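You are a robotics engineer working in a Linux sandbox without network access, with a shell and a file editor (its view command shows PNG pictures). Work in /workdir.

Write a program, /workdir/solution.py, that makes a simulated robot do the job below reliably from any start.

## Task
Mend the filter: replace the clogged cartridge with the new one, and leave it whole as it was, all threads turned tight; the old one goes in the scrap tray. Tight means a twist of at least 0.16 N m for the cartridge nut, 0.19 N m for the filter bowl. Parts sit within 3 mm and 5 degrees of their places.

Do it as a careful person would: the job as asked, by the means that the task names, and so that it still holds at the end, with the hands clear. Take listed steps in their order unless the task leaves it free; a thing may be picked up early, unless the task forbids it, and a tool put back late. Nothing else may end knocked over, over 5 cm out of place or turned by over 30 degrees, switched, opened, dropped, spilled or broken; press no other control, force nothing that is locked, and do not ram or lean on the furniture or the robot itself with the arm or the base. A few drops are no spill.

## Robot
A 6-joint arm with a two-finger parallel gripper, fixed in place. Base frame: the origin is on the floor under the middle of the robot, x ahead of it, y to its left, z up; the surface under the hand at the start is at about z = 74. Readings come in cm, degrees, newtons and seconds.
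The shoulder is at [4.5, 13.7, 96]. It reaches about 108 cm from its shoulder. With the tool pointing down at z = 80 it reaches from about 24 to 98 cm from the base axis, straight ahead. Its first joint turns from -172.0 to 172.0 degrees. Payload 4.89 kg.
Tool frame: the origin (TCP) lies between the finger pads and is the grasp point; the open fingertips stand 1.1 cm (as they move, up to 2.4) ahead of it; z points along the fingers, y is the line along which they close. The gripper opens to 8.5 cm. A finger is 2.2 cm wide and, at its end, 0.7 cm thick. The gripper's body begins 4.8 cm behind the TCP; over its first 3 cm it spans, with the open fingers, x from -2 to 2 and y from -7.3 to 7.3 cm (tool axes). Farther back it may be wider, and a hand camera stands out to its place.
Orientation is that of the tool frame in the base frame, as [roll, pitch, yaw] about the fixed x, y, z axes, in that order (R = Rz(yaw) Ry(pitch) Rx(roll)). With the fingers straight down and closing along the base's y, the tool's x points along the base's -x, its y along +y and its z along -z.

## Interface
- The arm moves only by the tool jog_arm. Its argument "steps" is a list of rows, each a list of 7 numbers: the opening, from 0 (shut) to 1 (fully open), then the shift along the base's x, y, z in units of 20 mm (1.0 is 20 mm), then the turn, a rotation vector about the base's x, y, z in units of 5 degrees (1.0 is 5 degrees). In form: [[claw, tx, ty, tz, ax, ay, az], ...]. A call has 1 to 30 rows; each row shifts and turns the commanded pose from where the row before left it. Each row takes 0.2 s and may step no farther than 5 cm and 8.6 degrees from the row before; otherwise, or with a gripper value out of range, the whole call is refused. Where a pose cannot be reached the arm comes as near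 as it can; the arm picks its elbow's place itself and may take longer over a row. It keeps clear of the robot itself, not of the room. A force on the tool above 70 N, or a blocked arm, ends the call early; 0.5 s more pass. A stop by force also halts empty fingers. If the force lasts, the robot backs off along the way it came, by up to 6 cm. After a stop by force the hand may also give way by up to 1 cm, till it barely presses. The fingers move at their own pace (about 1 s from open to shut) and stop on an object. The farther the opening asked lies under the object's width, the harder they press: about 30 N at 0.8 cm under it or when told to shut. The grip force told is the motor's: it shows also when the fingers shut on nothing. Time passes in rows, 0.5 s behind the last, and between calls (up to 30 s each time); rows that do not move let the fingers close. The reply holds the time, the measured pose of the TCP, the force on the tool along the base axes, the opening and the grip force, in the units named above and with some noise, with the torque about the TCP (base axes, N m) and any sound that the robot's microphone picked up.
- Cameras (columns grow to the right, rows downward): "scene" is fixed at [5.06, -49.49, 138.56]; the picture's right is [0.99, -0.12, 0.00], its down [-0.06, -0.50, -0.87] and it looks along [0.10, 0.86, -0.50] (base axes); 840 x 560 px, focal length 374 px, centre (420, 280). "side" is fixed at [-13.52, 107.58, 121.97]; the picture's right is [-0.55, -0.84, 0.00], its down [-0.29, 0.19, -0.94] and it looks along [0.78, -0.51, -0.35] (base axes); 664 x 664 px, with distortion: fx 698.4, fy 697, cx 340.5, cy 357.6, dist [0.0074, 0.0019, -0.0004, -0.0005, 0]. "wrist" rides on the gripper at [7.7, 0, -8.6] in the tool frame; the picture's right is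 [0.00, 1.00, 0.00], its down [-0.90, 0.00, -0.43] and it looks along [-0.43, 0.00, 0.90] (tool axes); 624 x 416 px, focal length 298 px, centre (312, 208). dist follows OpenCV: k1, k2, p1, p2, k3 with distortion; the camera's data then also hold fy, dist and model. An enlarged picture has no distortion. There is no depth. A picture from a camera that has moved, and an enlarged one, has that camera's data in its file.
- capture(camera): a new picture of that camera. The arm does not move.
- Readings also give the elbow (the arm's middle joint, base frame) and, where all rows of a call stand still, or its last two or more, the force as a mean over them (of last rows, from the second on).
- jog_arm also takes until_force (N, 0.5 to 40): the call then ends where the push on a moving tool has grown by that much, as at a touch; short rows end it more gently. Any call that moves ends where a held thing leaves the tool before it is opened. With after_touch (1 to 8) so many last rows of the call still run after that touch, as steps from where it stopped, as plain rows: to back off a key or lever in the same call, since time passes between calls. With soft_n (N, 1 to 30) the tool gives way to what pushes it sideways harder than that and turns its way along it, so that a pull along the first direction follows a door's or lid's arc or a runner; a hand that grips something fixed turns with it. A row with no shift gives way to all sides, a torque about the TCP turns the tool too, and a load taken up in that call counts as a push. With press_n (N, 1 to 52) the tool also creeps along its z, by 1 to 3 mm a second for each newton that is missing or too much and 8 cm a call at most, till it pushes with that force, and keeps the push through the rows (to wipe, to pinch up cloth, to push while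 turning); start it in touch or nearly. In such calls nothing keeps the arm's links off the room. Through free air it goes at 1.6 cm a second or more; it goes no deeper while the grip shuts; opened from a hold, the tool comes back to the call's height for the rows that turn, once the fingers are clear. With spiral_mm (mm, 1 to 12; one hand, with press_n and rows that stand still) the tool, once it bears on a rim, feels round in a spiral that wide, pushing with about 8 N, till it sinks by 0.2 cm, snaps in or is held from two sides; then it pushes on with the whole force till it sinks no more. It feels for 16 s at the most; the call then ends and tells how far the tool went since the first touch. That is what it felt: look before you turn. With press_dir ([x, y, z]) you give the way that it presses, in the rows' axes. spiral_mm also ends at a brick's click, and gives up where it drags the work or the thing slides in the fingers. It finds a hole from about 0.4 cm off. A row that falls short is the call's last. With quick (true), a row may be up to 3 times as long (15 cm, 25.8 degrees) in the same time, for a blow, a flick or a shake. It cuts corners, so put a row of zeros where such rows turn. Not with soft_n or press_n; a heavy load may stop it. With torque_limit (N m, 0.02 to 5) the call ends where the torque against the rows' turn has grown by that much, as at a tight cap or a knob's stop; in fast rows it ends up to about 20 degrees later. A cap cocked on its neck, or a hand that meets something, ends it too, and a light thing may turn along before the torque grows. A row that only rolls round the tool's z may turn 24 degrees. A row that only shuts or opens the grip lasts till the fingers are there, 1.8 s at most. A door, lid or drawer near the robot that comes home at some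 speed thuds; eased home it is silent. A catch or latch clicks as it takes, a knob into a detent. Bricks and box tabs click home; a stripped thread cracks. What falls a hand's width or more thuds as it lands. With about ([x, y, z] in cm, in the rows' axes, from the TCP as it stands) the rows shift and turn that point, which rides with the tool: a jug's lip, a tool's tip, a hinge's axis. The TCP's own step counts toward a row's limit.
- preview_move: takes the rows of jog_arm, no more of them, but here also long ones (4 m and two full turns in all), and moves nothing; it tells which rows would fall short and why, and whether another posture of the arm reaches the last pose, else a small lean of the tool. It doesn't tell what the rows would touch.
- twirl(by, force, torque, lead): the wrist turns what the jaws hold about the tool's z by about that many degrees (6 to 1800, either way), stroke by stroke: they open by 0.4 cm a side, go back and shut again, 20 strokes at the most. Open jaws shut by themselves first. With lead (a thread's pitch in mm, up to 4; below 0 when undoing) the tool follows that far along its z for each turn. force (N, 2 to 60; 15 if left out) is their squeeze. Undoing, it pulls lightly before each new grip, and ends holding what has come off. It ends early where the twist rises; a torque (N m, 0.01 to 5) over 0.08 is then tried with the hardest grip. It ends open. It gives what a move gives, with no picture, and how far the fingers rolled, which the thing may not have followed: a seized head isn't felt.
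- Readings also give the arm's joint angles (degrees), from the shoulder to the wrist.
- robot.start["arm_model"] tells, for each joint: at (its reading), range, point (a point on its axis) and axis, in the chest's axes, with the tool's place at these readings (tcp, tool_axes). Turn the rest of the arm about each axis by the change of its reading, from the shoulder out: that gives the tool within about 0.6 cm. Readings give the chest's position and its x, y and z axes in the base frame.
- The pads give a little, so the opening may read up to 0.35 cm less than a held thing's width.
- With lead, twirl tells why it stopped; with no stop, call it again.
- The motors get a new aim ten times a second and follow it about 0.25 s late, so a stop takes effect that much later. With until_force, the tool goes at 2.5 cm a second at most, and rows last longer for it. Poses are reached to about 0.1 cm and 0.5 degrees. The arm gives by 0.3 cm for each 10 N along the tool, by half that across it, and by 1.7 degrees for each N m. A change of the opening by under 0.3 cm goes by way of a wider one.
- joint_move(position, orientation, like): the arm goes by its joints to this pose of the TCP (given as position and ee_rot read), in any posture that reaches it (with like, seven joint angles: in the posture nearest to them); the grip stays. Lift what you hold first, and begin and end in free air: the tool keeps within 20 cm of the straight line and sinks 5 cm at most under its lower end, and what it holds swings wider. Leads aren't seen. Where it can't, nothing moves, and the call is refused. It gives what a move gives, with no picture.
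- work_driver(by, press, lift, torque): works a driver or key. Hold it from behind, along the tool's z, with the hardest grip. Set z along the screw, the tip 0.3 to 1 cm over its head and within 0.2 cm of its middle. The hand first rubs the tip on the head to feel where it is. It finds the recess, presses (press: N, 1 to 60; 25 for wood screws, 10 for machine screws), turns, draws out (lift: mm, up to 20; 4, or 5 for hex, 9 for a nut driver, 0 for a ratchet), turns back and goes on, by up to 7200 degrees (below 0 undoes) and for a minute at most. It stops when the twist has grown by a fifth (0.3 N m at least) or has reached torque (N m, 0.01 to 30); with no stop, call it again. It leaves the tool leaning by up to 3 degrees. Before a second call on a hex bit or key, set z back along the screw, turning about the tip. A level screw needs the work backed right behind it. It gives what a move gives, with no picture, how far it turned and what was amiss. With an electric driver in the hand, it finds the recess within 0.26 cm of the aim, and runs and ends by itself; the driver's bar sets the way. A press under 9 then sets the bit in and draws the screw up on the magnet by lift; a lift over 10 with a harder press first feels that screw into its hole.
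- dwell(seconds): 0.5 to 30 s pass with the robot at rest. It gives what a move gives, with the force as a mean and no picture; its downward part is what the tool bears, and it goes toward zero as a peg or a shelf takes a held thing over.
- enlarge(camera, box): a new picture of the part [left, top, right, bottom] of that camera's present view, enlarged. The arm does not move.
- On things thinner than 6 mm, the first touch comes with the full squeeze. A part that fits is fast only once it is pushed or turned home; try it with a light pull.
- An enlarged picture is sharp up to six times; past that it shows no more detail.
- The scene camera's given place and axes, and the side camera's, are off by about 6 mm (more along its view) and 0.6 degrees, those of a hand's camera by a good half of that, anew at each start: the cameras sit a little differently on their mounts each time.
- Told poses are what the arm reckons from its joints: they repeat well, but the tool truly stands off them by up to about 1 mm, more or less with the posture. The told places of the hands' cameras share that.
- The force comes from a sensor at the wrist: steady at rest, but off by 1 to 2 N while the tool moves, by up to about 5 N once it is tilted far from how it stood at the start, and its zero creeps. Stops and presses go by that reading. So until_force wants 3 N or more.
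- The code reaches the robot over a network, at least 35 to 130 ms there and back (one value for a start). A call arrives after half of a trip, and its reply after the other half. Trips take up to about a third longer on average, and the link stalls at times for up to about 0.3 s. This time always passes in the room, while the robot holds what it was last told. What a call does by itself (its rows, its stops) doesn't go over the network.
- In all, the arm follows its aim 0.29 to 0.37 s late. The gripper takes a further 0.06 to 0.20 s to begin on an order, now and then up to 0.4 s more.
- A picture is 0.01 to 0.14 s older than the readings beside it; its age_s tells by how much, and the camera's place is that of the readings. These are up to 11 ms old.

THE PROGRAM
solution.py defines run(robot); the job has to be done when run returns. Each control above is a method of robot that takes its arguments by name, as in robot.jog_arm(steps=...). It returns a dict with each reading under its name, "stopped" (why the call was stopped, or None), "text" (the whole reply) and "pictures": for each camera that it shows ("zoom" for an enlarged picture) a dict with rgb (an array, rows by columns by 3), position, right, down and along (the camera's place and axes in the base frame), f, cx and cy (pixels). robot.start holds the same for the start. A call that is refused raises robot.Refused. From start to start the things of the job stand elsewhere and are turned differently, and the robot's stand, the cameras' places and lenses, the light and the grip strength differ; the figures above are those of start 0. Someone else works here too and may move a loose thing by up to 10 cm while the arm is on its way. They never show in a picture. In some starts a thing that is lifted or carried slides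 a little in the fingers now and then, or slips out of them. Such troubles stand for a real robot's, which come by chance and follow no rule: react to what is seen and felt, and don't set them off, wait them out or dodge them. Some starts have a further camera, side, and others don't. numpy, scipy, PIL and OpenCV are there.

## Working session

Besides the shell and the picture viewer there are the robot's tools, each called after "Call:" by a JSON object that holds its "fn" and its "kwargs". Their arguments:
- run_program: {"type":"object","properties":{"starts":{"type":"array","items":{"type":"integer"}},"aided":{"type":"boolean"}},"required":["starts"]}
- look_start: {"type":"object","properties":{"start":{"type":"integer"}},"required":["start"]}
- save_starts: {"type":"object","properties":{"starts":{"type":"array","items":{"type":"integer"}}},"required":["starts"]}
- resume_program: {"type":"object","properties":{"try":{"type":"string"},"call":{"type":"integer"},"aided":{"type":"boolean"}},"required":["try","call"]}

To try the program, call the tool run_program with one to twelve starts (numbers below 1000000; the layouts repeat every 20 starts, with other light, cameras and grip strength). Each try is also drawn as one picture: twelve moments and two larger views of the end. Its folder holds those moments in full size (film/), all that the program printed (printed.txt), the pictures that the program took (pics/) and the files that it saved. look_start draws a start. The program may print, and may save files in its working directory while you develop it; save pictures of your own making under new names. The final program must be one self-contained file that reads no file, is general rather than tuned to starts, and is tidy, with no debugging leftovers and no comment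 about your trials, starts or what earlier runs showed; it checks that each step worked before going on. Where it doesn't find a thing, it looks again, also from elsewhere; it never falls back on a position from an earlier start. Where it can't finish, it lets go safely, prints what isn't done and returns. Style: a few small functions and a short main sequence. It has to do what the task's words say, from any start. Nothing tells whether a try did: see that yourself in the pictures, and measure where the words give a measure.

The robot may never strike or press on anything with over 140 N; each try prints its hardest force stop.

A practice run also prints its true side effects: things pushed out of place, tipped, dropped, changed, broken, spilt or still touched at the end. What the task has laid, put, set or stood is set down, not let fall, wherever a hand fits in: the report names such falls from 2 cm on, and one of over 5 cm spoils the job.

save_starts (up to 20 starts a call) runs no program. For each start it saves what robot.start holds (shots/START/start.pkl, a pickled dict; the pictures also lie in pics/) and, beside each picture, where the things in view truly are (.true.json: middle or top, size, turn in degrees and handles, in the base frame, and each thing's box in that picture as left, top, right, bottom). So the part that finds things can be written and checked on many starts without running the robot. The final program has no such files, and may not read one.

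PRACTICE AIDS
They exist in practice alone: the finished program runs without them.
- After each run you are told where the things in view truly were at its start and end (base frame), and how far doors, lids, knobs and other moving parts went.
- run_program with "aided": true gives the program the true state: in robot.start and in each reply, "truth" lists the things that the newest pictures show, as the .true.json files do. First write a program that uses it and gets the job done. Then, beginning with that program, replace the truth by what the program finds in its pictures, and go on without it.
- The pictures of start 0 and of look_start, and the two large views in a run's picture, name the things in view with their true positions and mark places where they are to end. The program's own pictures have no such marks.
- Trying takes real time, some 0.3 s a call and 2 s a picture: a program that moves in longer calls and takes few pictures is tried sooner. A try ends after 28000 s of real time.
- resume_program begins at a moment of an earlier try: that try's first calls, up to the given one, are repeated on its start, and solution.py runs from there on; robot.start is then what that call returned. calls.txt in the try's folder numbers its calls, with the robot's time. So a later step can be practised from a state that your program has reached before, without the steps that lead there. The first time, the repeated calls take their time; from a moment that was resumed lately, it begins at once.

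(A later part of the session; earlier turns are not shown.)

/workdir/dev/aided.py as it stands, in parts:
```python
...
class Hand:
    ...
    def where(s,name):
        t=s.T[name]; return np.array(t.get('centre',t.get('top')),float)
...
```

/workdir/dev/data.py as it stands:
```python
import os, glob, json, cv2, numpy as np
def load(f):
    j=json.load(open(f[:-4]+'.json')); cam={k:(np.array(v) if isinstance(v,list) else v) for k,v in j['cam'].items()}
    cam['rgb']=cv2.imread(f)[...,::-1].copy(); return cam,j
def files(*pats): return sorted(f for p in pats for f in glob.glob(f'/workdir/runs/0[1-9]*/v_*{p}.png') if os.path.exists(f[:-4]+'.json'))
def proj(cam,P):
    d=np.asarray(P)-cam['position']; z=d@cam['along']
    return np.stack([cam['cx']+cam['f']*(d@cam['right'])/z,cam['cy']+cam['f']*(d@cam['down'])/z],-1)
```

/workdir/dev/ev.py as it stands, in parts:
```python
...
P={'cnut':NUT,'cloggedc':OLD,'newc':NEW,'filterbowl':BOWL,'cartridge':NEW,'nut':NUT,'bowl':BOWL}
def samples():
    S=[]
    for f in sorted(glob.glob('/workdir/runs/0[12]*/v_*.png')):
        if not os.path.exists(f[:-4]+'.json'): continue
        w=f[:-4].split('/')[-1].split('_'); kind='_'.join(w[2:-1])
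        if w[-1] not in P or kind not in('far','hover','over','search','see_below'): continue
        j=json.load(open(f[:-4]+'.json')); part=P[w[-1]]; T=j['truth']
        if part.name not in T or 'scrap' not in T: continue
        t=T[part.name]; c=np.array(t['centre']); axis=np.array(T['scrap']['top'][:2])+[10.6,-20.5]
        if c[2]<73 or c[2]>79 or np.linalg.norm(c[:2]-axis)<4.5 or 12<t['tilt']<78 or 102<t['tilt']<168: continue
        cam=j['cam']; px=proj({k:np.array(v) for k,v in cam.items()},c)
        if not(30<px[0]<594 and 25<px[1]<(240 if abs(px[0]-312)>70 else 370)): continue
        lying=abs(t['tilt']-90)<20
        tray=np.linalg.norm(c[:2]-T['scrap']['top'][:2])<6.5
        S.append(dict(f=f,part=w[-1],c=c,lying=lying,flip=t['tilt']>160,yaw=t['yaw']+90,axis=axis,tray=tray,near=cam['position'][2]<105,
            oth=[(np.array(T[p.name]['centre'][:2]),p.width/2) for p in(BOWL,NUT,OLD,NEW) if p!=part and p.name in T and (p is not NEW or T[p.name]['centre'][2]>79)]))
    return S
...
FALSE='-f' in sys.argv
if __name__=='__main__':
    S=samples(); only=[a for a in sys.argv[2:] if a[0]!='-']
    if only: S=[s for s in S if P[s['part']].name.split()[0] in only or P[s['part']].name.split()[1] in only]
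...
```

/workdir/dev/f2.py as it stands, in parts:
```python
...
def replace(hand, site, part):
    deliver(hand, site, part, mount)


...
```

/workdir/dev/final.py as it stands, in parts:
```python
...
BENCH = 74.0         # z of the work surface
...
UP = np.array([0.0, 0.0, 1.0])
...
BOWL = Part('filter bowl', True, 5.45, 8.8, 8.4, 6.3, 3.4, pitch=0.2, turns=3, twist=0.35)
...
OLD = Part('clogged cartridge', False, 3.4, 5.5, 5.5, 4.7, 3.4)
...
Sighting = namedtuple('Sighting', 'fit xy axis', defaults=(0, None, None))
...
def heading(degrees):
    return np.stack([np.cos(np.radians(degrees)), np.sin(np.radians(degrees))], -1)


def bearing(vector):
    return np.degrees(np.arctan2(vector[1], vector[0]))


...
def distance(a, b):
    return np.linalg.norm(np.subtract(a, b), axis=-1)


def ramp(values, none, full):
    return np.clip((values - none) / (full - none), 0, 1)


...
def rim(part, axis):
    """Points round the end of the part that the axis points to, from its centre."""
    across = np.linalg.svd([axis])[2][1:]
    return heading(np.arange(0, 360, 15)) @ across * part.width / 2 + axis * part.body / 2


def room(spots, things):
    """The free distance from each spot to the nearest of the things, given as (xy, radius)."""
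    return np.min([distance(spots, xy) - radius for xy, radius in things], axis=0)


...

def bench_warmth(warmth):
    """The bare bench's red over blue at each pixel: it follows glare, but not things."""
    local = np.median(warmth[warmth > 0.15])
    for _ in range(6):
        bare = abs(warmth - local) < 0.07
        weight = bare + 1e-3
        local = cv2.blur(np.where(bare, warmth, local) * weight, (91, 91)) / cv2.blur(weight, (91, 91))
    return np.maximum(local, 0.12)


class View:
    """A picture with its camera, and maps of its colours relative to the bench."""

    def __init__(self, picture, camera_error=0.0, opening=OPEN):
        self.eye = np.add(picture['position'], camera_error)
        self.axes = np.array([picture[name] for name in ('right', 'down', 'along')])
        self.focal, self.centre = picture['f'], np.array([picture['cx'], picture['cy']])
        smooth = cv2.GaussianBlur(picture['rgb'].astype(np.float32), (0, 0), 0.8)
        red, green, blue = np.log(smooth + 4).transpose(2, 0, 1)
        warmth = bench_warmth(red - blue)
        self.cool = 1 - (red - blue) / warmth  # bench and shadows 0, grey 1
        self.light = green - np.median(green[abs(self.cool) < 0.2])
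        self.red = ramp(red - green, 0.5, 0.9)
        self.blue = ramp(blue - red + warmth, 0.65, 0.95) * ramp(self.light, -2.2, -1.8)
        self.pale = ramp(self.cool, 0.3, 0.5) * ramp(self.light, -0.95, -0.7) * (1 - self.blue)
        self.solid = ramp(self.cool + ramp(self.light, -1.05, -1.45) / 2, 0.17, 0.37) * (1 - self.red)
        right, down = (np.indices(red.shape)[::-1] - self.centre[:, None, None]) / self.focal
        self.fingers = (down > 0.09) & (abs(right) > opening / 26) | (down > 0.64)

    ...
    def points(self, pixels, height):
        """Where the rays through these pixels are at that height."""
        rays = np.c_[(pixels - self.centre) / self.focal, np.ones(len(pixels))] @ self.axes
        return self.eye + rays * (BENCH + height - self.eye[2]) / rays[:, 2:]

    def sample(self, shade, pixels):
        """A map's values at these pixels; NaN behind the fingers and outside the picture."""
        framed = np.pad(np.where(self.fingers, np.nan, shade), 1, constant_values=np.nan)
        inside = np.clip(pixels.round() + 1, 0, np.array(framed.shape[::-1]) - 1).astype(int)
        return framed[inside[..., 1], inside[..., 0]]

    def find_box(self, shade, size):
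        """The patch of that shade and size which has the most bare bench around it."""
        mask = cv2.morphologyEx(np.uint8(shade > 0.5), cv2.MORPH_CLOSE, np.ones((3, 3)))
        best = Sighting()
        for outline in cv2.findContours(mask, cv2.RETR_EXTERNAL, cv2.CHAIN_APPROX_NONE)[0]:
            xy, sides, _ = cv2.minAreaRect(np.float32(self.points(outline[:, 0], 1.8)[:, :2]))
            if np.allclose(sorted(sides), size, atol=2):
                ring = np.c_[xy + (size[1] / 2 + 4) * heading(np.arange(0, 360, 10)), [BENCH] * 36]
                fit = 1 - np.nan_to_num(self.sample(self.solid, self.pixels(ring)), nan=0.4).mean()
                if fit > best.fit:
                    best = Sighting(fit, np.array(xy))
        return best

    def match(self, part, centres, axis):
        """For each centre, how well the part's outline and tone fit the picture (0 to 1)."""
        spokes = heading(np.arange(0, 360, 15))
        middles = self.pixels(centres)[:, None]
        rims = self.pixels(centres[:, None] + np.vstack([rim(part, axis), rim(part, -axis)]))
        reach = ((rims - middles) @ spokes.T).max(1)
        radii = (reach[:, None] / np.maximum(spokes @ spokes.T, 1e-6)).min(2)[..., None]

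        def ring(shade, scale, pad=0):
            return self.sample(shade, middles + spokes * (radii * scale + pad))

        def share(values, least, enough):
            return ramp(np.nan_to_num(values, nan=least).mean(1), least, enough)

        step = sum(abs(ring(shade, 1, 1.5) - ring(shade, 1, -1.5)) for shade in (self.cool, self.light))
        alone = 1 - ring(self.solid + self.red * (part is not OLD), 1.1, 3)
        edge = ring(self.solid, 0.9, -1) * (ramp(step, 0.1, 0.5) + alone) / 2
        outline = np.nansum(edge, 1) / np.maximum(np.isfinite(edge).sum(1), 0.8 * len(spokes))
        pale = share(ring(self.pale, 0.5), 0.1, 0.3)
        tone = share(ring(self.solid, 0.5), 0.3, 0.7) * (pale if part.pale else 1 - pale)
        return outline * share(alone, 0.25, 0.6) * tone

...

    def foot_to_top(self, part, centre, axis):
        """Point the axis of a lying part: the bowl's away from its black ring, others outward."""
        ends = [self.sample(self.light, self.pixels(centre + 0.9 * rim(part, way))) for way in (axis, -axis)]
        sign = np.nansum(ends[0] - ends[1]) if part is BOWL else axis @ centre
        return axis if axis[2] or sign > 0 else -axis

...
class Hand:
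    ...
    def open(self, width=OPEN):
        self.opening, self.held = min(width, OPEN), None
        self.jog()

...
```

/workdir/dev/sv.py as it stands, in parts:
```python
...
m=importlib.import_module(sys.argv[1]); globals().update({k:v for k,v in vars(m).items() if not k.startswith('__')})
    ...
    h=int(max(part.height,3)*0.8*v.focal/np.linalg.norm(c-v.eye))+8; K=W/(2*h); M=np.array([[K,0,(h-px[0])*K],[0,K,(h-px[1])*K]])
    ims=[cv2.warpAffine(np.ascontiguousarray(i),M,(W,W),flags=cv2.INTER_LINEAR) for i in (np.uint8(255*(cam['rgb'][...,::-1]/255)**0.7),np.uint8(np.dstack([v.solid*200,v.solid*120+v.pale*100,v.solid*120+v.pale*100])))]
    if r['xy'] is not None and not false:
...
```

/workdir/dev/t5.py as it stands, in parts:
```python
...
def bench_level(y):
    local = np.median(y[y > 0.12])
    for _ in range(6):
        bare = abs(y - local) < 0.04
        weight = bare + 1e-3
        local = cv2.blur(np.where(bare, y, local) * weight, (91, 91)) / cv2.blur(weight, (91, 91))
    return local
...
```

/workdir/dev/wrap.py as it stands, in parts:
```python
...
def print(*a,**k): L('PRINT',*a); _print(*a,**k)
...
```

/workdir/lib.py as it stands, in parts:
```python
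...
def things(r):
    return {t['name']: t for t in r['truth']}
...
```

View /workdir/m.png

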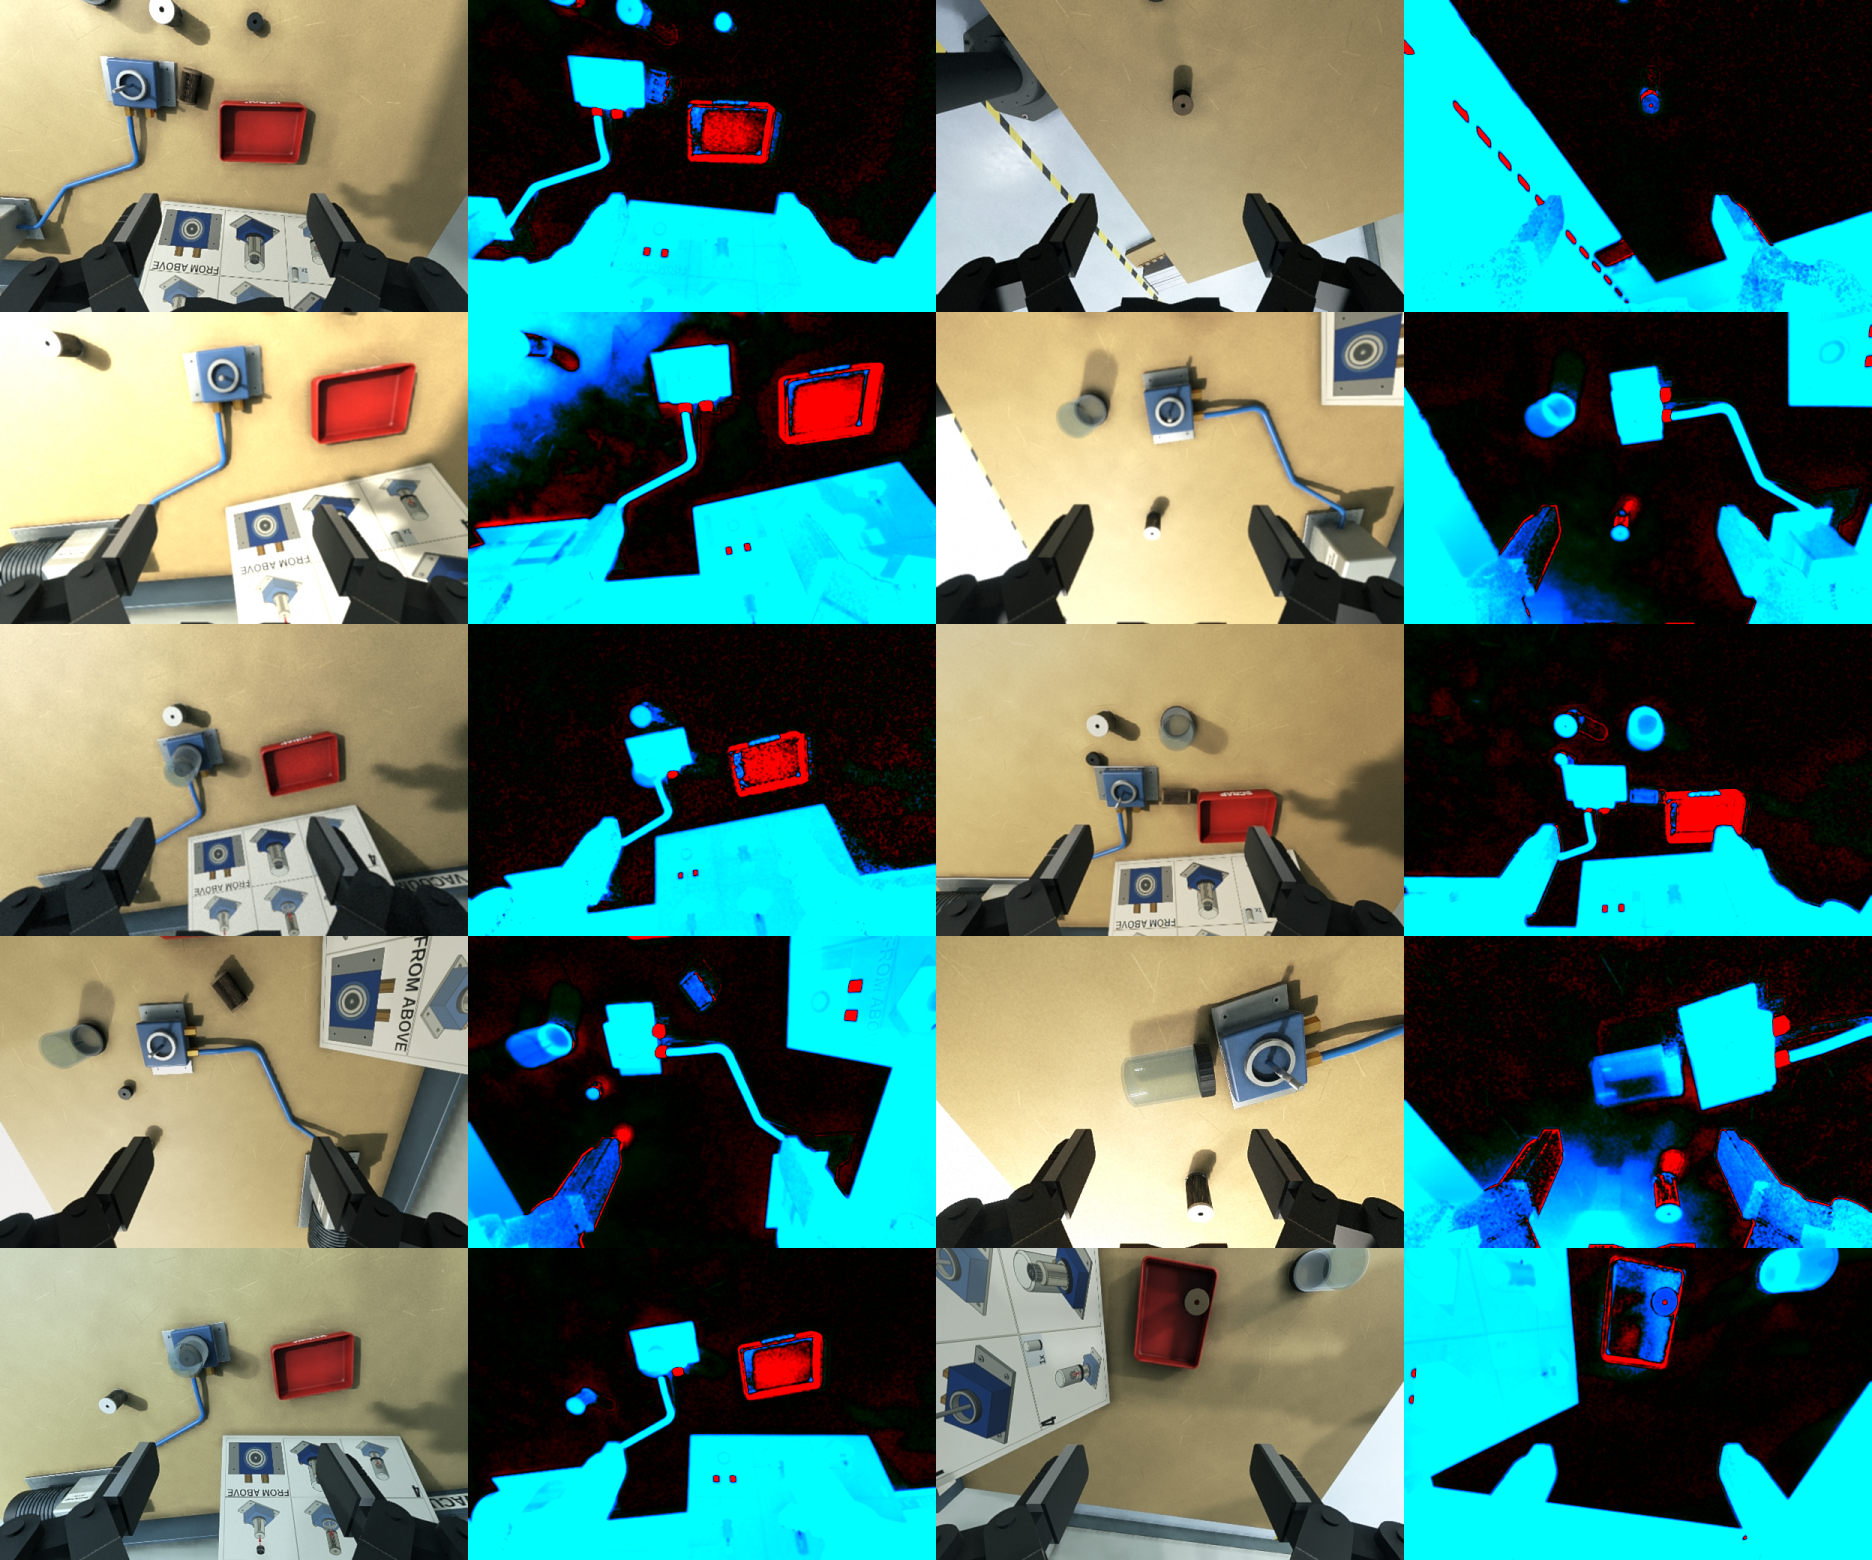

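```bash
cd /workdir/dev && cp final.py f3.py && python - <<'E'
s=open('f3.py').read()
a=s.index('def bench_warmth'); b=s.index('class View')
s=s[:a]+'''def bench_level(yellow, lit):
    """The bare bench's yellowness at each pixel: it follows glare, but not things."""
    local = np.median(yellow[lit & (yellow > 0.15)])
    for _ in range(8):
        bare = lit & (abs(yellow - local) < 0.07)
        weight = bare + 1e-3
        local = cv2.blur(np.where(bare, yellow, local) * weight, (71, 71)) / cv2.blur(weight, (71, 71))
    return local


'''+s[b:]
a=s.index('        warmth = bench_warmth'); b=s.index('        right, down =')
s=s[:a]+'''        yellow = red / 4 + green * 3 / 4 - blue  # the same for the bench in light and shade
        self.light = green - np.median(green[yellow > 0.15])
        self.tint = bench_level(yellow, self.light > -0.6) - yellow
        self.red = ramp(red - green, 0.5, 0.9)
        self.blue = ramp(self.tint, 0.55, 0.75) * ramp(self.light, -2.2, -1.8)
        self.pale = ramp(self.light, -0.7, -0.4)
        dark = 0.08 * ramp(self.light, -0.15, -0.45) + 0.15 * ramp(self.light, -1.3, -1.7)
        self.solid = ramp(self.tint + dark, 0.11, 0.16) * (1 - self.red)
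'''+s[b:]
s=s.replace("for shade in (self.cool, self.light))","for shade in (2.5 * self.tint, self.light))")
s=s.replace("""        pale = share(ring(self.pale, 0.5), 0.1, 0.3)
        tone = share(ring(self.solid, 0.5), 0.3, 0.7) * (pale if part.pale else 1 - pale)
""","""        tone = self.solid * (1 - self.blue) * (self.pale if part.pale else 1 - self.pale)
        tone = share(ring(tone, 0.5), 0.1, 0.3) if part.pale else share(ring(tone, 0.5), 0.4, 0.7)
""")
open('f3.py','w').write(s)
s=open('ev.py').read()
s=s.replace("        if part.name not in T or","        if '022_start117' in f and part is BOWL: continue\n        if part.name not in T or")
s=s.replace("S=samples();","S=[s for s in samples() if not(s['tray'] and P[s['part']] is OLD)];")
open('ev.py','w').write(s)
E
time python ev.py f3 -f
```

```text
661 cpu 0.36
cartridge nut     up         far   n  59 lost  0 pose  9 fit [0.75 0.84 0.95] err [0.36 0.65] false [0.5  0.71 0.81]
cartridge nut     up         near  n  76 lost  0 pose  0 fit [0.77 0.91 0.98] err [0.34 0.55]
cartridge nut     lying      far   n   8 lost  1 pose  3 fit [0.76 0.77 0.84] err [0.22 0.49] false [0.33 0.53 0.75]
cartridge nut     lying      near  n   6 lost  0 pose  0 fit [0.78 0.79 0.83] err [0.21 0.33]
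clogged cartridge up         far   n   4 lost  2 pose  1 fit [0.21 0.25 0.4 ] err [0.44 0.58] false [0.25 0.35 0.37]
clogged cartridge up         near  n   3 lost  3 pose  0 fit [0. 0. 0.] err [0. 0.]
clogged cartridge lying      far   n  24 lost  2 pose 16 fit [0.39 0.45 0.61] err [0.7  1.31] false [0.36 0.47 0.69]
clogged cartridge lying      near  n  18 lost  1 pose  9 fit [0.35 0.41 0.55] err [0.62 1.44]
filter bowl       up         far   n  32 lost  0 pose  1 fit [0.41 0.73 0.89] err [0.35 0.82] false [0.45 0.53 0.61]
filter bowl       up         near  n 103 lost  1 pose  0 fit [0.34 0.71 0.81] err [0.27 0.54]
filter bowl       lying      far   n  56 lost  6 pose  1 fit [0.46 0.5  0.63] err [0.4  0.73] false [0.41 0.52 0.59]
filter bowl       lying      near  n  42 lost  4 pose  7 fit [0.25 0.41 0.51] err [0.43 1.88]
new cartridge     up         far   n  54 lost  4 pose  1 fit [0.44 0.56 0.88] err [0.35 0.69] false [0.42 0.51 0.61]
new cartridge     up         near  n 105 lost  0 pose  0 fit [0.35 0.82 0.95] err [0.3  0.52]
new cartridge     lying      far   n  44 lost  2 pose  3 fit [0.55 0.69 0.82] err [0.42 0.67] false [0.44 0.54 0.62]
new cartridge     lying      near  n  27 lost  0 pose  0 fit [0.49 0.55 0.73] err [0.27 0.55]
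real	2m56.816s
user	5m20.706s
sys	0m26.891s
```

```bash
cd /workdir/dev && python sv.py f3 "(err>2 or fit<0.45 or (near and not pose))" 54
```

```text
59
```

View /workdir/m.png

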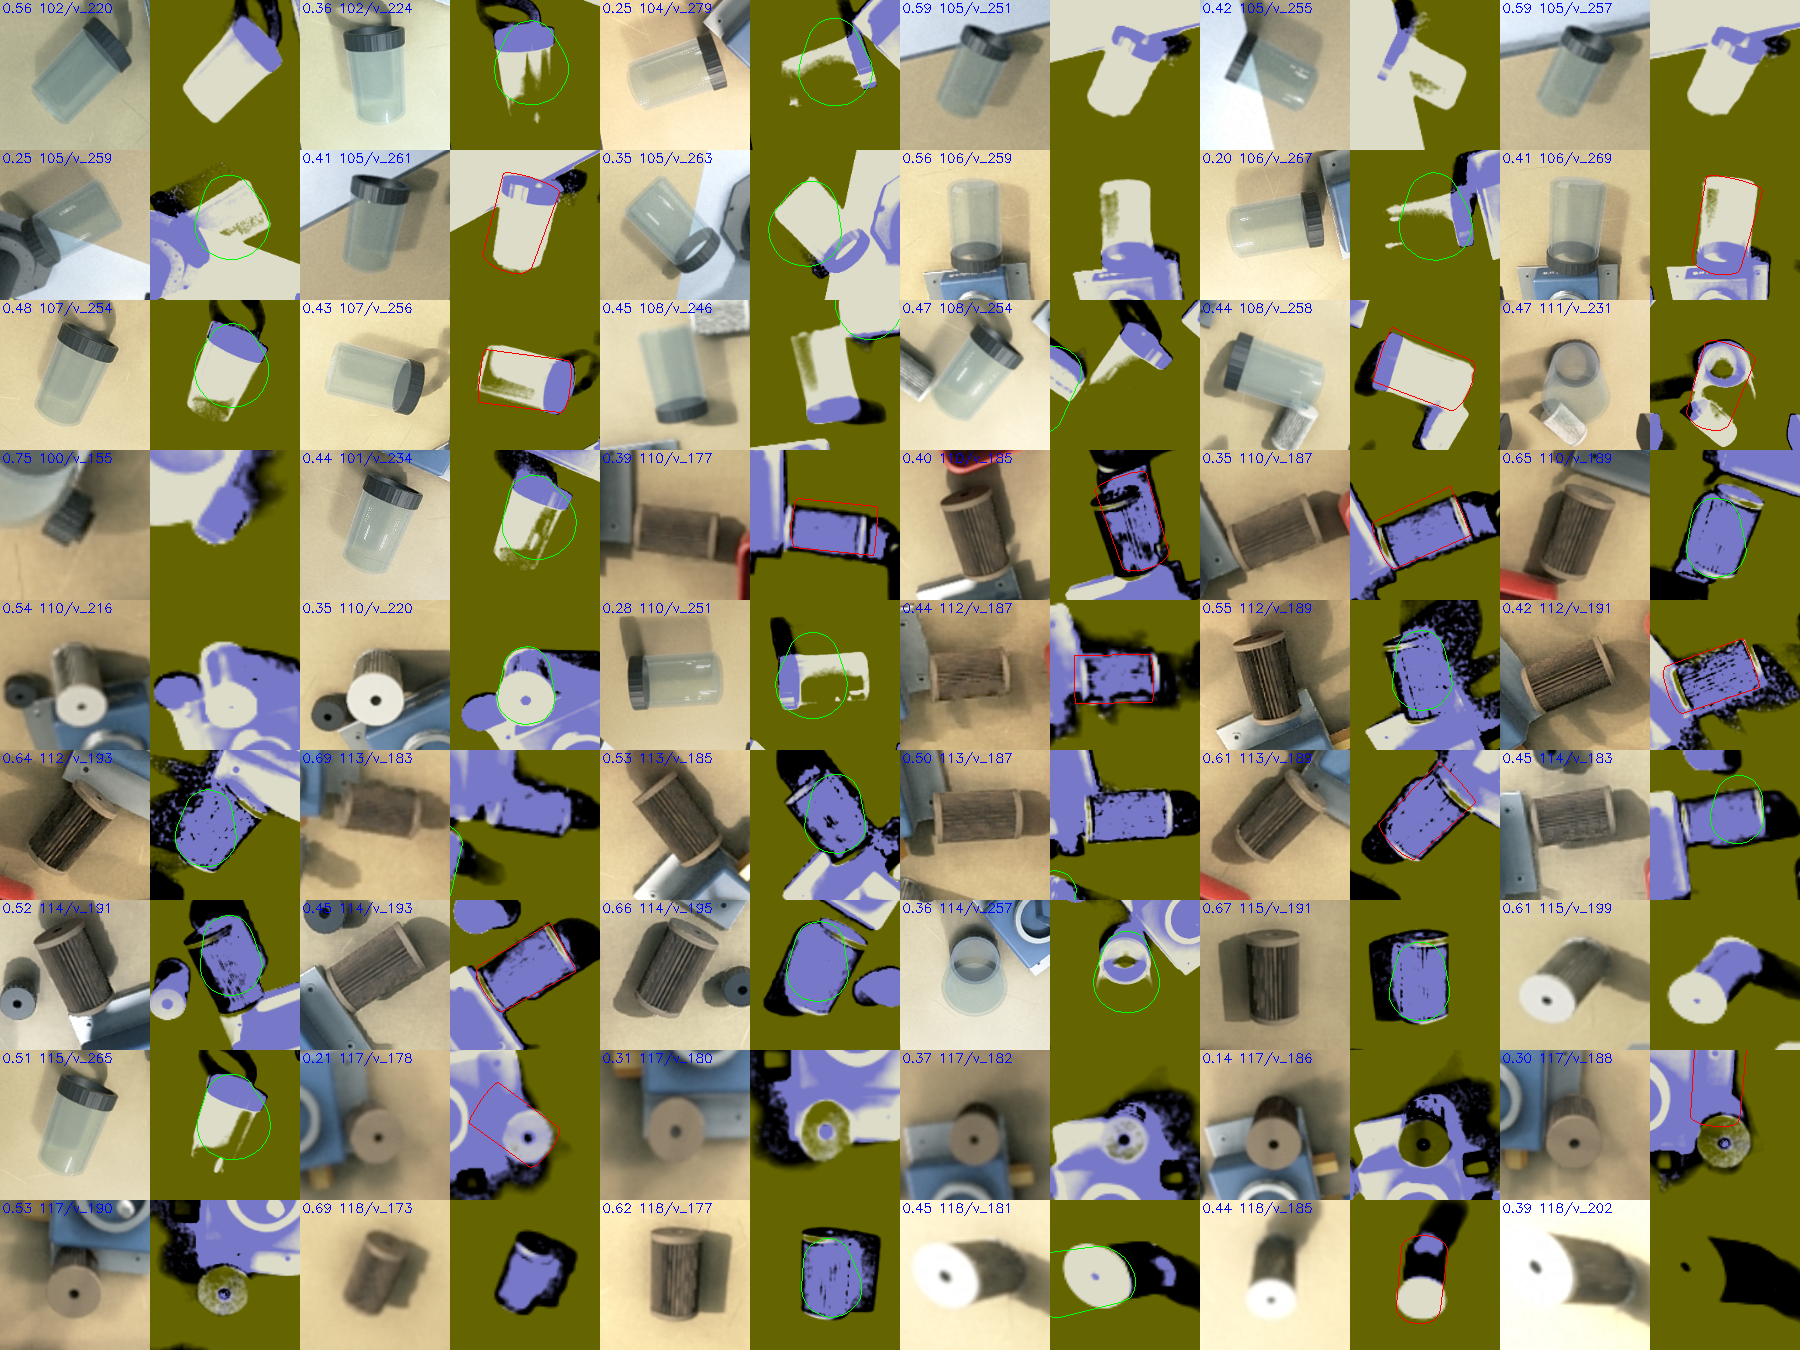

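```bash
cd /workdir/dev && cp final.py f3.py && python - <<'E'
s=open('f3.py').read()
a=s.index('def bench_warmth'); b=s.index('class View')
s=s[:a]+'''def below_bench(shade):
    """How far each pixel falls short of the bare bench round it, whose shade follows glare."""
    local = np.median(shade[shade > 0.15])
    for _ in range(6):
        bare = abs(shade - local) < 0.06
        weight = bare + 1e-3
        local = cv2.blur(np.where(bare, shade, local) * weight, (91, 91)) / cv2.blur(weight, (91, 91))
    return local - shade


'''+s[b:]
a=s.index('        warmth = bench_warmth'); b=s.index('        right, down =')
s=s[:a]+'''        self.cool = below_bench(red - blue)  # 0 for the bench, in shadow too; 0.5 for grey
        self.light = green - np.median(green[abs(self.cool) < 0.08])
        self.red = ramp(red - green, 0.5, 0.9)
        self.blue = ramp(self.cool, 0.65, 0.95) * ramp(self.light, -2.2, -1.8)
        self.pale = ramp(self.light, -0.7, -0.4)
        brown = ramp(below_bench(red / 4 + green * 3 / 4 - blue), 0.02, 0.06) * ramp(self.light, -0.25, -0.45)
        self.solid = np.max([ramp(self.cool, 0.08, 0.16), brown, ramp(self.light, -1.3, -1.6)], 0) * (1 - self.red)
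'''+s[b:]
a=s.index('    def match('); b=s.index('    def foot_to_top')
s=s[:a]+'''    def edges(self, grain):
        """For each direction of SPOKES, how near each pixel is to an edge that faces it."""
        shades = cv2.GaussianBlur(np.dstack([self.light, K['c'] * self.cool]), (0, 0), grain * K['s'])
        slopes = np.array(np.gradient(shades, axis=(1, 0))) * grain * 1000
        dx, dy = np.where(np.diff(np.hypot(*slopes)) < 0, slopes[..., :1], slopes[..., 1:])[..., 0].astype(np.int16)
        crests = cv2.Canny(dx, dy, K['lo'], K['hi'], L2gradient=True) > 0
        facing = np.stack([dx, dy], -1) / (np.hypot(dx, dy)[..., None] + 1e-6)
        gaps = [cv2.distanceTransform(np.uint8(~crests | (abs(facing @ way) < K['cos'])), cv2.DIST_L2, 3)
                for way in SPOKES[:len(SPOKES) // 2]]
        return ramp(np.dstack(gaps), K['t1'] * grain, K['t0'] * grain)

    def match(self, part, centres, axis, edges, tone):
        """For each centre, how well the part's outline and tone fit the picture (0 to 1)."""
        middles = self.pixels(centres)[:, None]
        rims = self.pixels(centres[:, None] + np.vstack([rim(part, axis), rim(part, -axis)]))
        bounds = ((rims - middles) @ SPOKES.T).max(1)[:, None] / np.maximum(SPOKES @ SPOKES.T, 1e-6)
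        radii, normals = bounds.min(2)[..., None], bounds.argmin(2) % edges.shape[2]

        def share(shade, scale, least, enough):
            values = self.sample(shade, middles + SPOKES * radii * scale)
            return ramp(np.nan_to_num(values, nan=least).mean(1), least, enough)

        outline = self.sample(edges, middles + SPOKES * radii, normals)
        outline = np.nansum(outline, 1) / np.maximum(np.isfinite(outline).sum(1), 0.8 * len(SPOKES))
        filled = share(self.solid, 0.75, K['f0'], K['f1']) * share(tone, 0.45, *((0.1, 0.3) if part.pale else (0.3, 0.6)))
        return outline * filled * share(1 - self.solid - self.red, 1.35, K['a0'], K['a1'])

    def find_part(self, part, others):
        """The part, where none of the others is: standing, unless lying fits clearly better."""
        grain = max(1, part.width / 2 * self.focal / (self.eye[2] - BENCH - part.height / 2) / K['r'])
        edges, step = self.edges(grain), round(1.5 * grain)
        tone = self.solid * (1 - self.blue) * (self.pale if part.pale else 1 - self.pale * (part is not OLD or self.cool > 0.25))
        pixels = np.argwhere(cv2.blur(tone, (6 * step,) * 2)[::step, ::step] > 0.15)[:, ::-1] * step
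        best = Sighting()
        for axis in [UP, *np.c_[heading(np.arange(0, 180, 15)), np.zeros(12)]]:
            centres = self.points(pixels, (part.height if axis[2] else part.width) / 2)
            fits = self.match(part, centres, axis, edges, tone) * (room(centres[:, :2], others) > part.width / 2)
            if axis[2]:
                pixels = pixels[fits > 0.03]
            else:
                fits *= K['ly']
            if fits.max(initial=0) > best.fit:
                near = (fits > fits.max() - 0.05) & (distance(centres, centres[fits.argmax()]) < 1)
                centre = centres[near].mean(0)
                best = Sighting(fits.max(), centre[:2], self.foot_to_top(part, centre, axis))
        return best

'''+s[b:]
a=s.index('    def sample('); b=s.index('    def find_box')
s=s[:a]+'''    def sample(self, shade, pixels, *layers):
        """A map's values at these pixels; NaN behind the fingers and outside the picture."""
        inside = np.clip(pixels, 0, np.array(shade.shape[1::-1]) - 1)
        at = tuple(np.moveaxis(inside.round().astype(int), -1, 0)[::-1])
        return np.where(self.fingers[at] | (inside != pixels).any(-1), np.nan, shade[at + layers])

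'''+s[b:]
s=s.replace('''def bearing(vector)''','''SPOKES = heading(np.arange(0, 360, 15))
import os
K=dict(c=2,s=0.5,lo=10,hi=20,cos=0.92,t0=0.7,t1=2.5,f0=0.2,f1=0.6,a0=0.15,a1=0.45,r=14,ly=0.95)
K.update(eval('dict(%s)'%os.environ.get('K','')))


def bearing(vector)''')
open('f3.py','w').write(s)
E
time python ev.py f3 -f
```

```text
661 cpu 0.42
cartridge nut     up         far   n  59 lost  0 pose 17 fit [0.58 0.71 0.84] err [0.41 0.65] false [0.57 0.68 0.73]
cartridge nut     up         near  n  76 lost  1 pose  2 fit [0.64 0.78 0.89] err [0.32 0.52]
cartridge nut     lying      far   n   8 lost  0 pose  1 fit [0.62 0.66 0.72] err [0.32 0.77] false [0.51 0.63 0.65]
cartridge nut     lying      near  n   6 lost  1 pose  0 fit [0.64 0.67 0.75] err [0.17 0.24]
clogged cartridge up         far   n   4 lost  0 pose  1 fit [0.49 0.5  0.63] err [0.4 0.8] false [0.42 0.44 0.44]
clogged cartridge up         near  n   3 lost  1 pose  0 fit [0.71 0.73 0.84] err [0.37 0.38]
clogged cartridge lying      far   n  24 lost  3 pose  4 fit [0.61 0.62 0.7 ] err [0.49 0.99] false [0.49 0.67 0.82]
clogged cartridge lying      near  n  18 lost  0 pose  3 fit [0.71 0.8  0.84] err [0.33 0.72]
filter bowl       up         far   n  32 lost  0 pose  1 fit [0.75 0.81 0.87] err [0.4  0.84] false [0.64 0.7  0.77]
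filter bowl       up         near  n 103 lost  0 pose  1 fit [0.78 0.86 0.93] err [0.29 0.55]
filter bowl       lying      far   n  56 lost  7 pose  3 fit [0.67 0.69 0.77] err [0.37 1.02] false [0.63 0.71 0.82]
filter bowl       lying      near  n  42 lost  3 pose  1 fit [0.72 0.76 0.83] err [0.39 1.25]
new cartridge     up         far   n  54 lost  3 pose  1 fit [0.65 0.73 0.84] err [0.35 0.65] false [0.54 0.62 0.7 ]
new cartridge     up         near  n 105 lost  0 pose  0 fit [0.88 0.92 0.97] err [0.3  0.53]
new cartridge     lying      far   n  44 lost  1 pose  1 fit [0.61 0.69 0.75] err [0.35 0.65] false [0.55 0.69 0.74]
new cartridge     lying      near  n  27 lost  0 pose  2 fit [0.75 0.83 0.88] err [0.21 0.47]
real	3m33.673s
user	6m37.076s
sys	0m21.685s
```

```bash
cd /workdir/dev && sed -i 's/v.solid\*120+v.pale\*100,v.solid\*120+v.pale\*100/v.solid*(120+v.pale*100),v.solid*(120+v.pale*100)/' sv.py && python sv.py f3 "(err>2 or (near and not pose))" 36 && cp ../m.png ../m1.png && python sv.py f3 "not near and false>0.66" 24 -f && python -c "
import cv2,numpy as np
cv2.imwrite('../m.png',np.vstack([cv2.imread('../m1.png'),np.zeros((10,1800,3),np.uint8)+255,cv2.imread('../m.png')]))"
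```

```text
29
53
```

View /workdir/m.png

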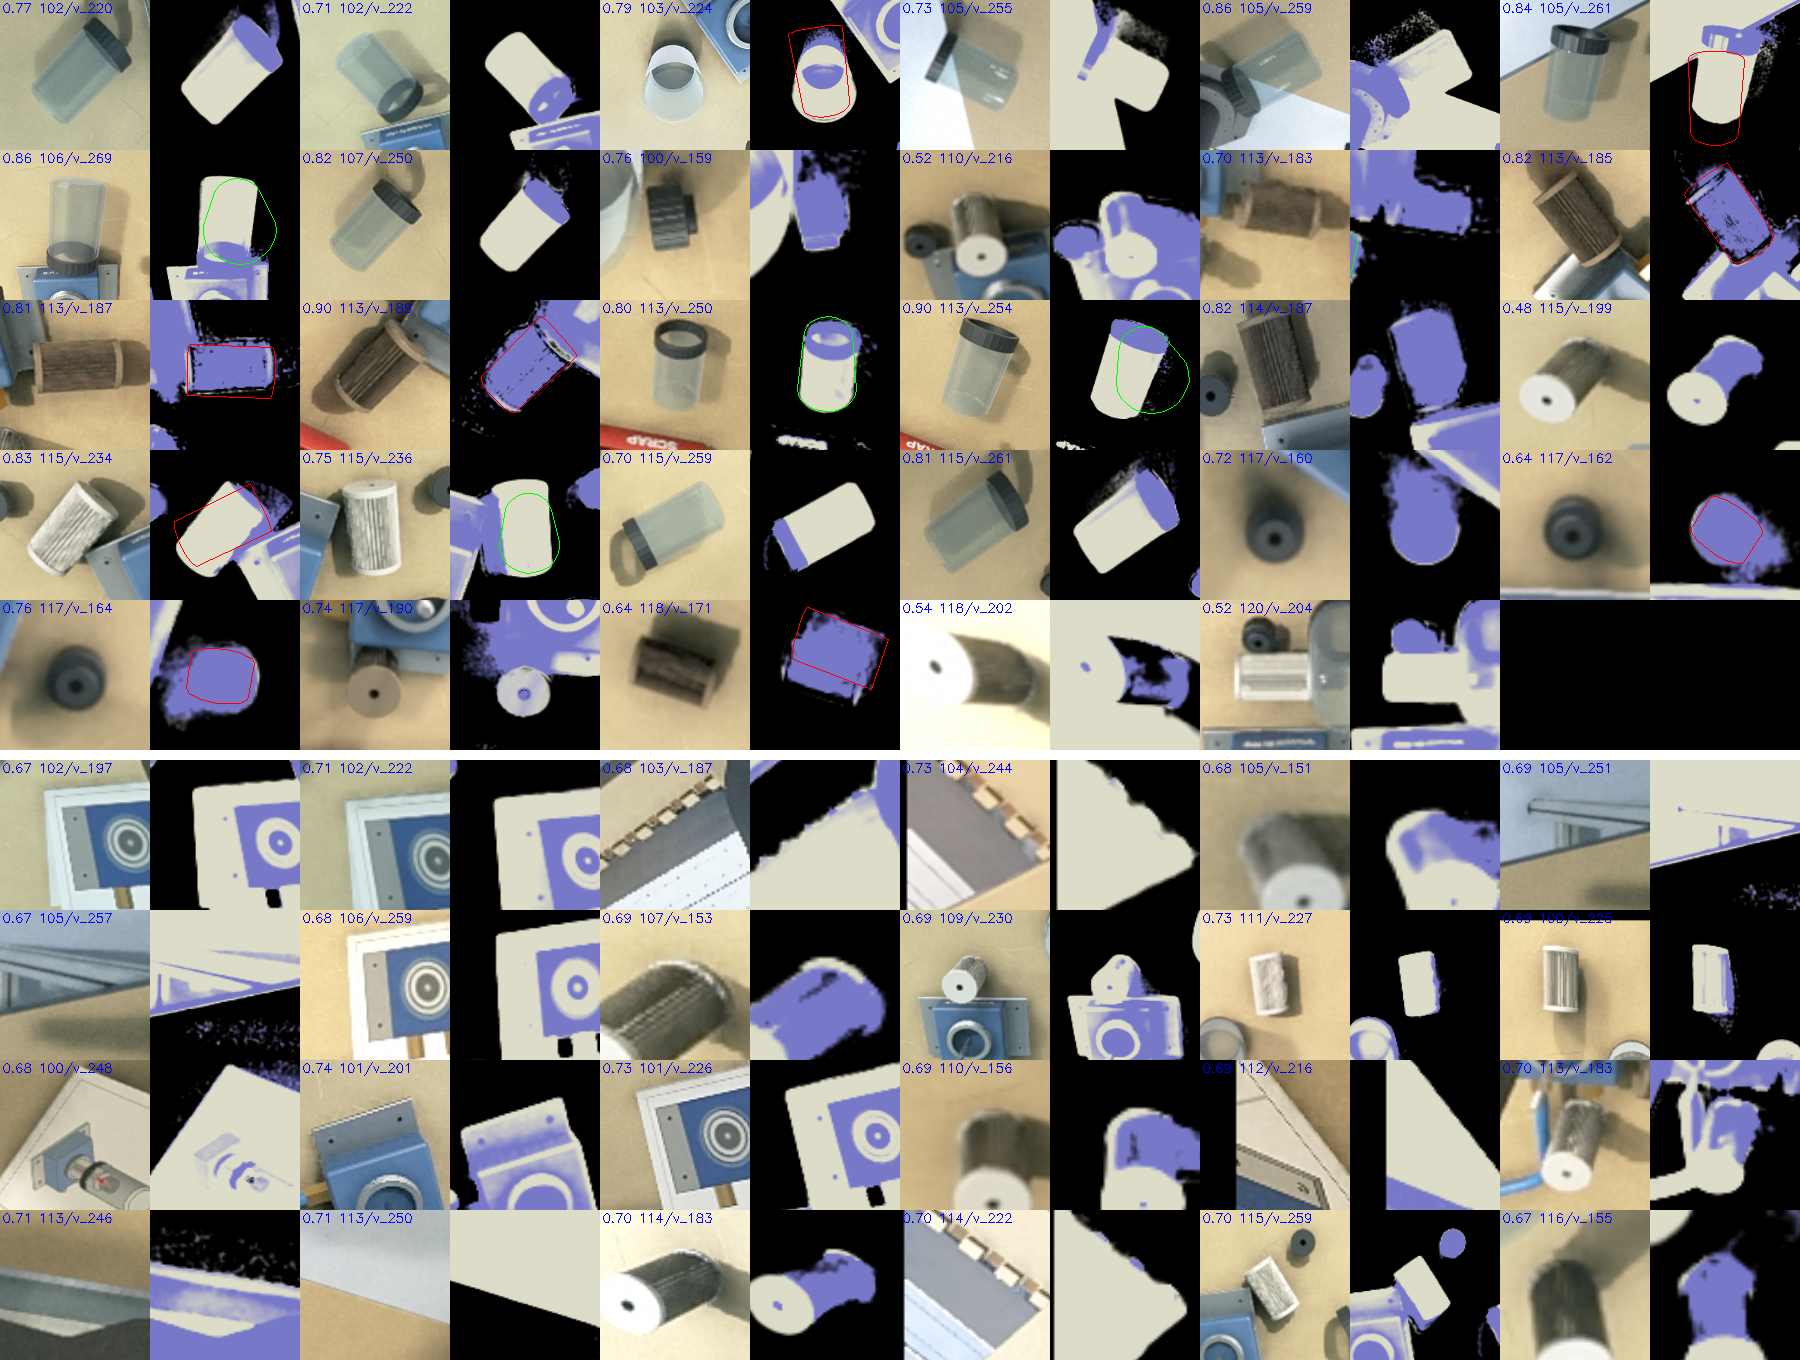

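```bash
cd /workdir/dev && cat > dump.py <<'E'
import sys; sys.argv=['','f3']
from ev import *
ES=[dict(lo=10,hi=20,s=.5,c=2),dict(lo=20,hi=40,s=.5,c=2),dict(lo=35,hi=70,s=.5,c=2),dict(lo=20,hi=40,s=.8,c=2),dict(lo=25,hi=50,s=.5,c=4),dict(lo=20,hi=40,s=.3,c=1)]
NAMES=[f'E{i}{t}' for i in range(len(ES)) for t in 'ab']+['I50','I75','I88','A112','A125','A140','B1','B2','T45','T70','L45','C45','EI','EA','hole','vis']
def feats(v,part,centres,axis,EE,tone):
    middles=v.pixels(centres)[:,None]
    rims=v.pixels(centres[:,None]+np.vstack([rim(part,axis),rim(part,-axis)]))
    bounds=((rims-middles)@SPOKES.T).max(1)[:,None]/np.maximum(SPOKES@SPOKES.T,1e-6)
    radii,normals=bounds.min(2)[...,None],bounds.argmin(2)%12
    R=lambda sh,k,*l: v.sample(sh,middles+SPOKES*radii*k,*l)
    M=lambda x: np.nansum(x,1)/np.maximum(np.isfinite(x).sum(1),0.8*24)
    F=[]
    for e in EE:
        g=R(e,1,normals); F+=[M(ramp(g,2.5,0.7)),M(ramp(g,1.8,0.3))]
    out=np.clip(1-v.solid-v.red,0,1); i88=R(v.solid,.88); i75=R(v.solid,.75); a112=R(out,1.12); a125=R(out,1.25); e=ramp(R(EE[1],1,normals),2.5,.7)
    top=centres+UP*part.height/2; h=v.sample(v.light,v.pixels(top)[:,None])[:,0]; ring=M(v.sample(v.light,v.pixels(top[:,None]+rim(part,UP)[:,:]*[.45,.45,0])))
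    F+=[M(R(v.solid,.5)),M(i75),M(i88),M(a112),M(a125),M(R(out,1.4)),M(i88*a112),M(i75*a125),M(R(tone,.45)),M(R(tone,.7)),M(R(v.light,.45)),M(R(v.cool,.45)),M(e*i75),M(e*a125),np.nan_to_num(ring-h),np.isfinite(e).mean(1)]
    return np.array(F,np.float32).T
def one(s):
    cam,j=load(s['f']); part=P[s['part']]; v=View(cam,0,j['w']); oth=[(s['axis'],3.5)]+s['oth']
    grain=max(1,part.width/2*v.focal/(v.eye[2]-BENCH-part.height/2)/14); step=round(1.5*grain); EE=[]
    for e in ES:
        K.update(e,t0=0,t1=10); EE.append((1-v.edges(grain))*10)
    tone=v.solid*(1-v.blue)*(v.pale if part.pale else 1-v.pale*(part is not OLD or v.cool>0.25))
    pixels=np.argwhere(cv2.blur(tone,(6*step,)*2)[::step,::step]>0.12)[:,::-1]*step
    X=[]
    for k,axis in enumerate([UP,*np.c_[heading(np.arange(0,180,15)),np.zeros(12)]]):
        c=v.points(pixels,(part.height if axis[2] else part.width)/2); ok=(room(c[:,:2],oth)>part.width/2)&(np.linalg.norm(c[:,:2],axis=1)<112)
        pixels,c=pixels[ok],c[ok]
        if not len(c): return None
        F=feats(v,part,c,axis,EE,tone); X.append(np.c_[c[:,:2],np.full(len(c),k),F])
        if k==0: n=NAMES.index; pixels=pixels[(F[:,n('A140')]>0.15)&(F[:,n('I50')]>0.2)]
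    X=np.vstack(X); f=dict(zip(NAMES,X[:,3:].T))
    sc=(f['E0a']+f['E2a']+f['B2'])*ramp(f['A140'],0,.3)*ramp(f['I75'],0,.4)*ramp(f['T45'],0,.3)
    near=np.linalg.norm(X[:,:2]-s['c'][:2],axis=1)<2
    keep=np.r_[np.argsort(-sc*near)[:500],np.argsort(-sc*near*(X[:,2]==0))[:60],np.argsort(-sc*~near)[:700]]
    return dict(s,name=part.name,X=X[np.unique(keep)].astype(np.float32))
if __name__=='__main__':
    S=[s for s in samples() if not(s['tray'] and P[s['part']] is OLD) and not('022_start113' in s['f'] and P[s['part']] is OLD and 0)]
    R=[r for r in Pool(2).map(one,S,4) if r]; pickle.dump((NAMES,R),open('dump.pkl','wb')); print(len(R))
E
time python dump.py
```

```text
Still running in the background as job /tmp/bash_jobs.1000/d22816cc23ad (pid 4735).
```

```bash
cd /workdir/dev && cat > fit.py <<'E'
import pickle,numpy as np,sys
NAMES,R=pickle.load(open('dump.pkl','rb'))
def ramp(v,a,b): return np.clip((v-a)/(b-a),0,1)
R=[r for r in R if not('022_start113' in r['f'] and r['name'][:4]=='clog')]
X=np.vstack([r['X'] for r in R]); ID=np.concatenate([np.full(len(r['X']),i) for i,r in enumerate(R)]); ST=np.r_[0,np.cumsum([len(r['X']) for r in R])[:-1]]
F=dict(zip(NAMES,X[:,3:].T.copy())); F['up']=(X[:,2]==0)*1.0
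for n,k in (('nut','cartridge nut'),('old','clogged cartridge'),('new','new cartridge'),('bowl','filter bowl')): F[n]=np.array([r['name']==k for r in R])[ID]*1.0
C=np.array([r['c'][:2] for r in R]); D=np.linalg.norm(X[:,:2]-C[ID],axis=1); LY=np.array([r['lying'] for r in R]); NEAR=np.array([r['near'] for r in R]); YAW=np.array([r['yaw'] for r in R])
POSE=np.where(LY[ID],(X[:,2]>0)&(abs(np.cos(np.radians((X[:,2]-1)*15-YAW[ID])))>0.94),X[:,2]==0)
GOOD=(D<1.3)&POSE; CLOSE=D<2; FAR=D>4.5; PN=np.array([r['name'] for r in R])
def mx(s,m): return np.maximum.reduceat(np.where(m,s,0),ST)
def stats(s):
    return mx(s,GOOD),mx(s,CLOSE),mx(s,~GOOD&~FAR&~(POSE&CLOSE)),mx(s,FAR)
def loss(s,lo=None):
    g,c,w,f=stats(s); sp=lambda x: np.logaddexp(0,x)
    t=np.percentile(f[~NEAR],90); sc=np.median(g)-np.median(f[~NEAR]); sc=max(sc,0.02)*0.08
    return (sp((w-g)/sc)[NEAR].mean()+sp((f-c)/sc)[~NEAR].mean()+sp((t-c)/sc).mean()*0.5+sp((f-np.percentile(c,10))/sc)[~NEAR].mean()*0.5)
def report(s):
    g,c,w,f=stats(s); print('loss %.3f'%loss(s))
    for n in sorted(set(PN)):
        for ly in (False,True):
            m=(PN==n)&(LY==ly); a=m&NEAR; b=m&~NEAR
            print(f"{n:18s}{'lying' if ly else 'up':6s} near n{a.sum():3d} pose{(w>=g)[a].sum():2d} fit",np.percentile(g[a],[0,10,50]).round(2),'margin',np.percentile((g-w)[a],[10,50]).round(2),f"| far n{b.sum():3d} lost{(f>=c)[b].sum():2d} fit",np.percentile(c[b],[0,10,50]).round(2),'false',np.percentile(f[b],[50,90,100]).round(2))
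def opt(expr,p,rounds=6):
    ev=lambda p: eval(expr,dict(F,ramp=ramp,np=np,**p)); best=loss(ev(p))
    for r in range(rounds):
        d=[0.15,0.1,0.05][min(2,r//2)]
        for k in p:
            for sg in (1,-1):
                while True:
                    q=dict(p); q[k]=round(p[k]+sg*d,3); l=loss(np.nan_to_num(ev(q)))
                    if l<best-2e-3: best,p=l,q
                    else: break
    print(expr,p); report(ev(p)); return p
E
echo ok
```

```text
ok
```

```bash
cd /workdir/dev && cat > o1.py <<'E'
from fit import *
gate="*ramp(T45,0.1+0.2*(nut+old),0.3+0.3*(nut+old))*(0.95+0.05*up)"
for e in [n for n in NAMES if n[0]=='E' and n[1].isdigit()]+['EI','EA']:
    print(e,*['%.3f'%loss(eval(x+gate,dict(F,ramp=ramp))) for x in (e+'*ramp(I75,.2,.6)*ramp(A140,.15,.45)',f'({e}+B2)/2',f'({e}+B1)/2',f'({e}*B2)**.5',f'{e}*I75*(1+A125)/2')])
for x in('B1','B2'): print(x,loss(eval(x+gate,dict(F,ramp=ramp))))
E
time python o1.py
```

```text
E0a 0.520 0.221 0.256 0.260 0.217
E0b 0.708 0.245 0.324 0.258 0.329
E1a 0.462 0.213 0.231 0.248 0.199
E1b 0.675 0.233 0.300 0.249 0.269
E2a 0.398 0.221 0.239 0.246 0.189
E2b 0.571 0.242 0.299 0.246 0.249
E3a 0.455 0.214 0.256 0.248 0.203
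E3b 0.725 0.249 0.319 0.256 0.268
E4a 1.151 0.275 0.352 0.320 0.370
E4b 1.509 0.312 0.483 0.357 0.545
E5a 0.436 0.211 0.221 0.236 0.198
E5b 0.565 0.220 0.246 0.229 0.242
EI 0.494 0.250 0.305 0.264 0.280
EA 0.575 0.423 0.549 0.427 0.379
B1 0.7240045693855305
B2 0.6001663492177424
real	0m1.362s
user	0m1.214s
sys	0m0.224s
```

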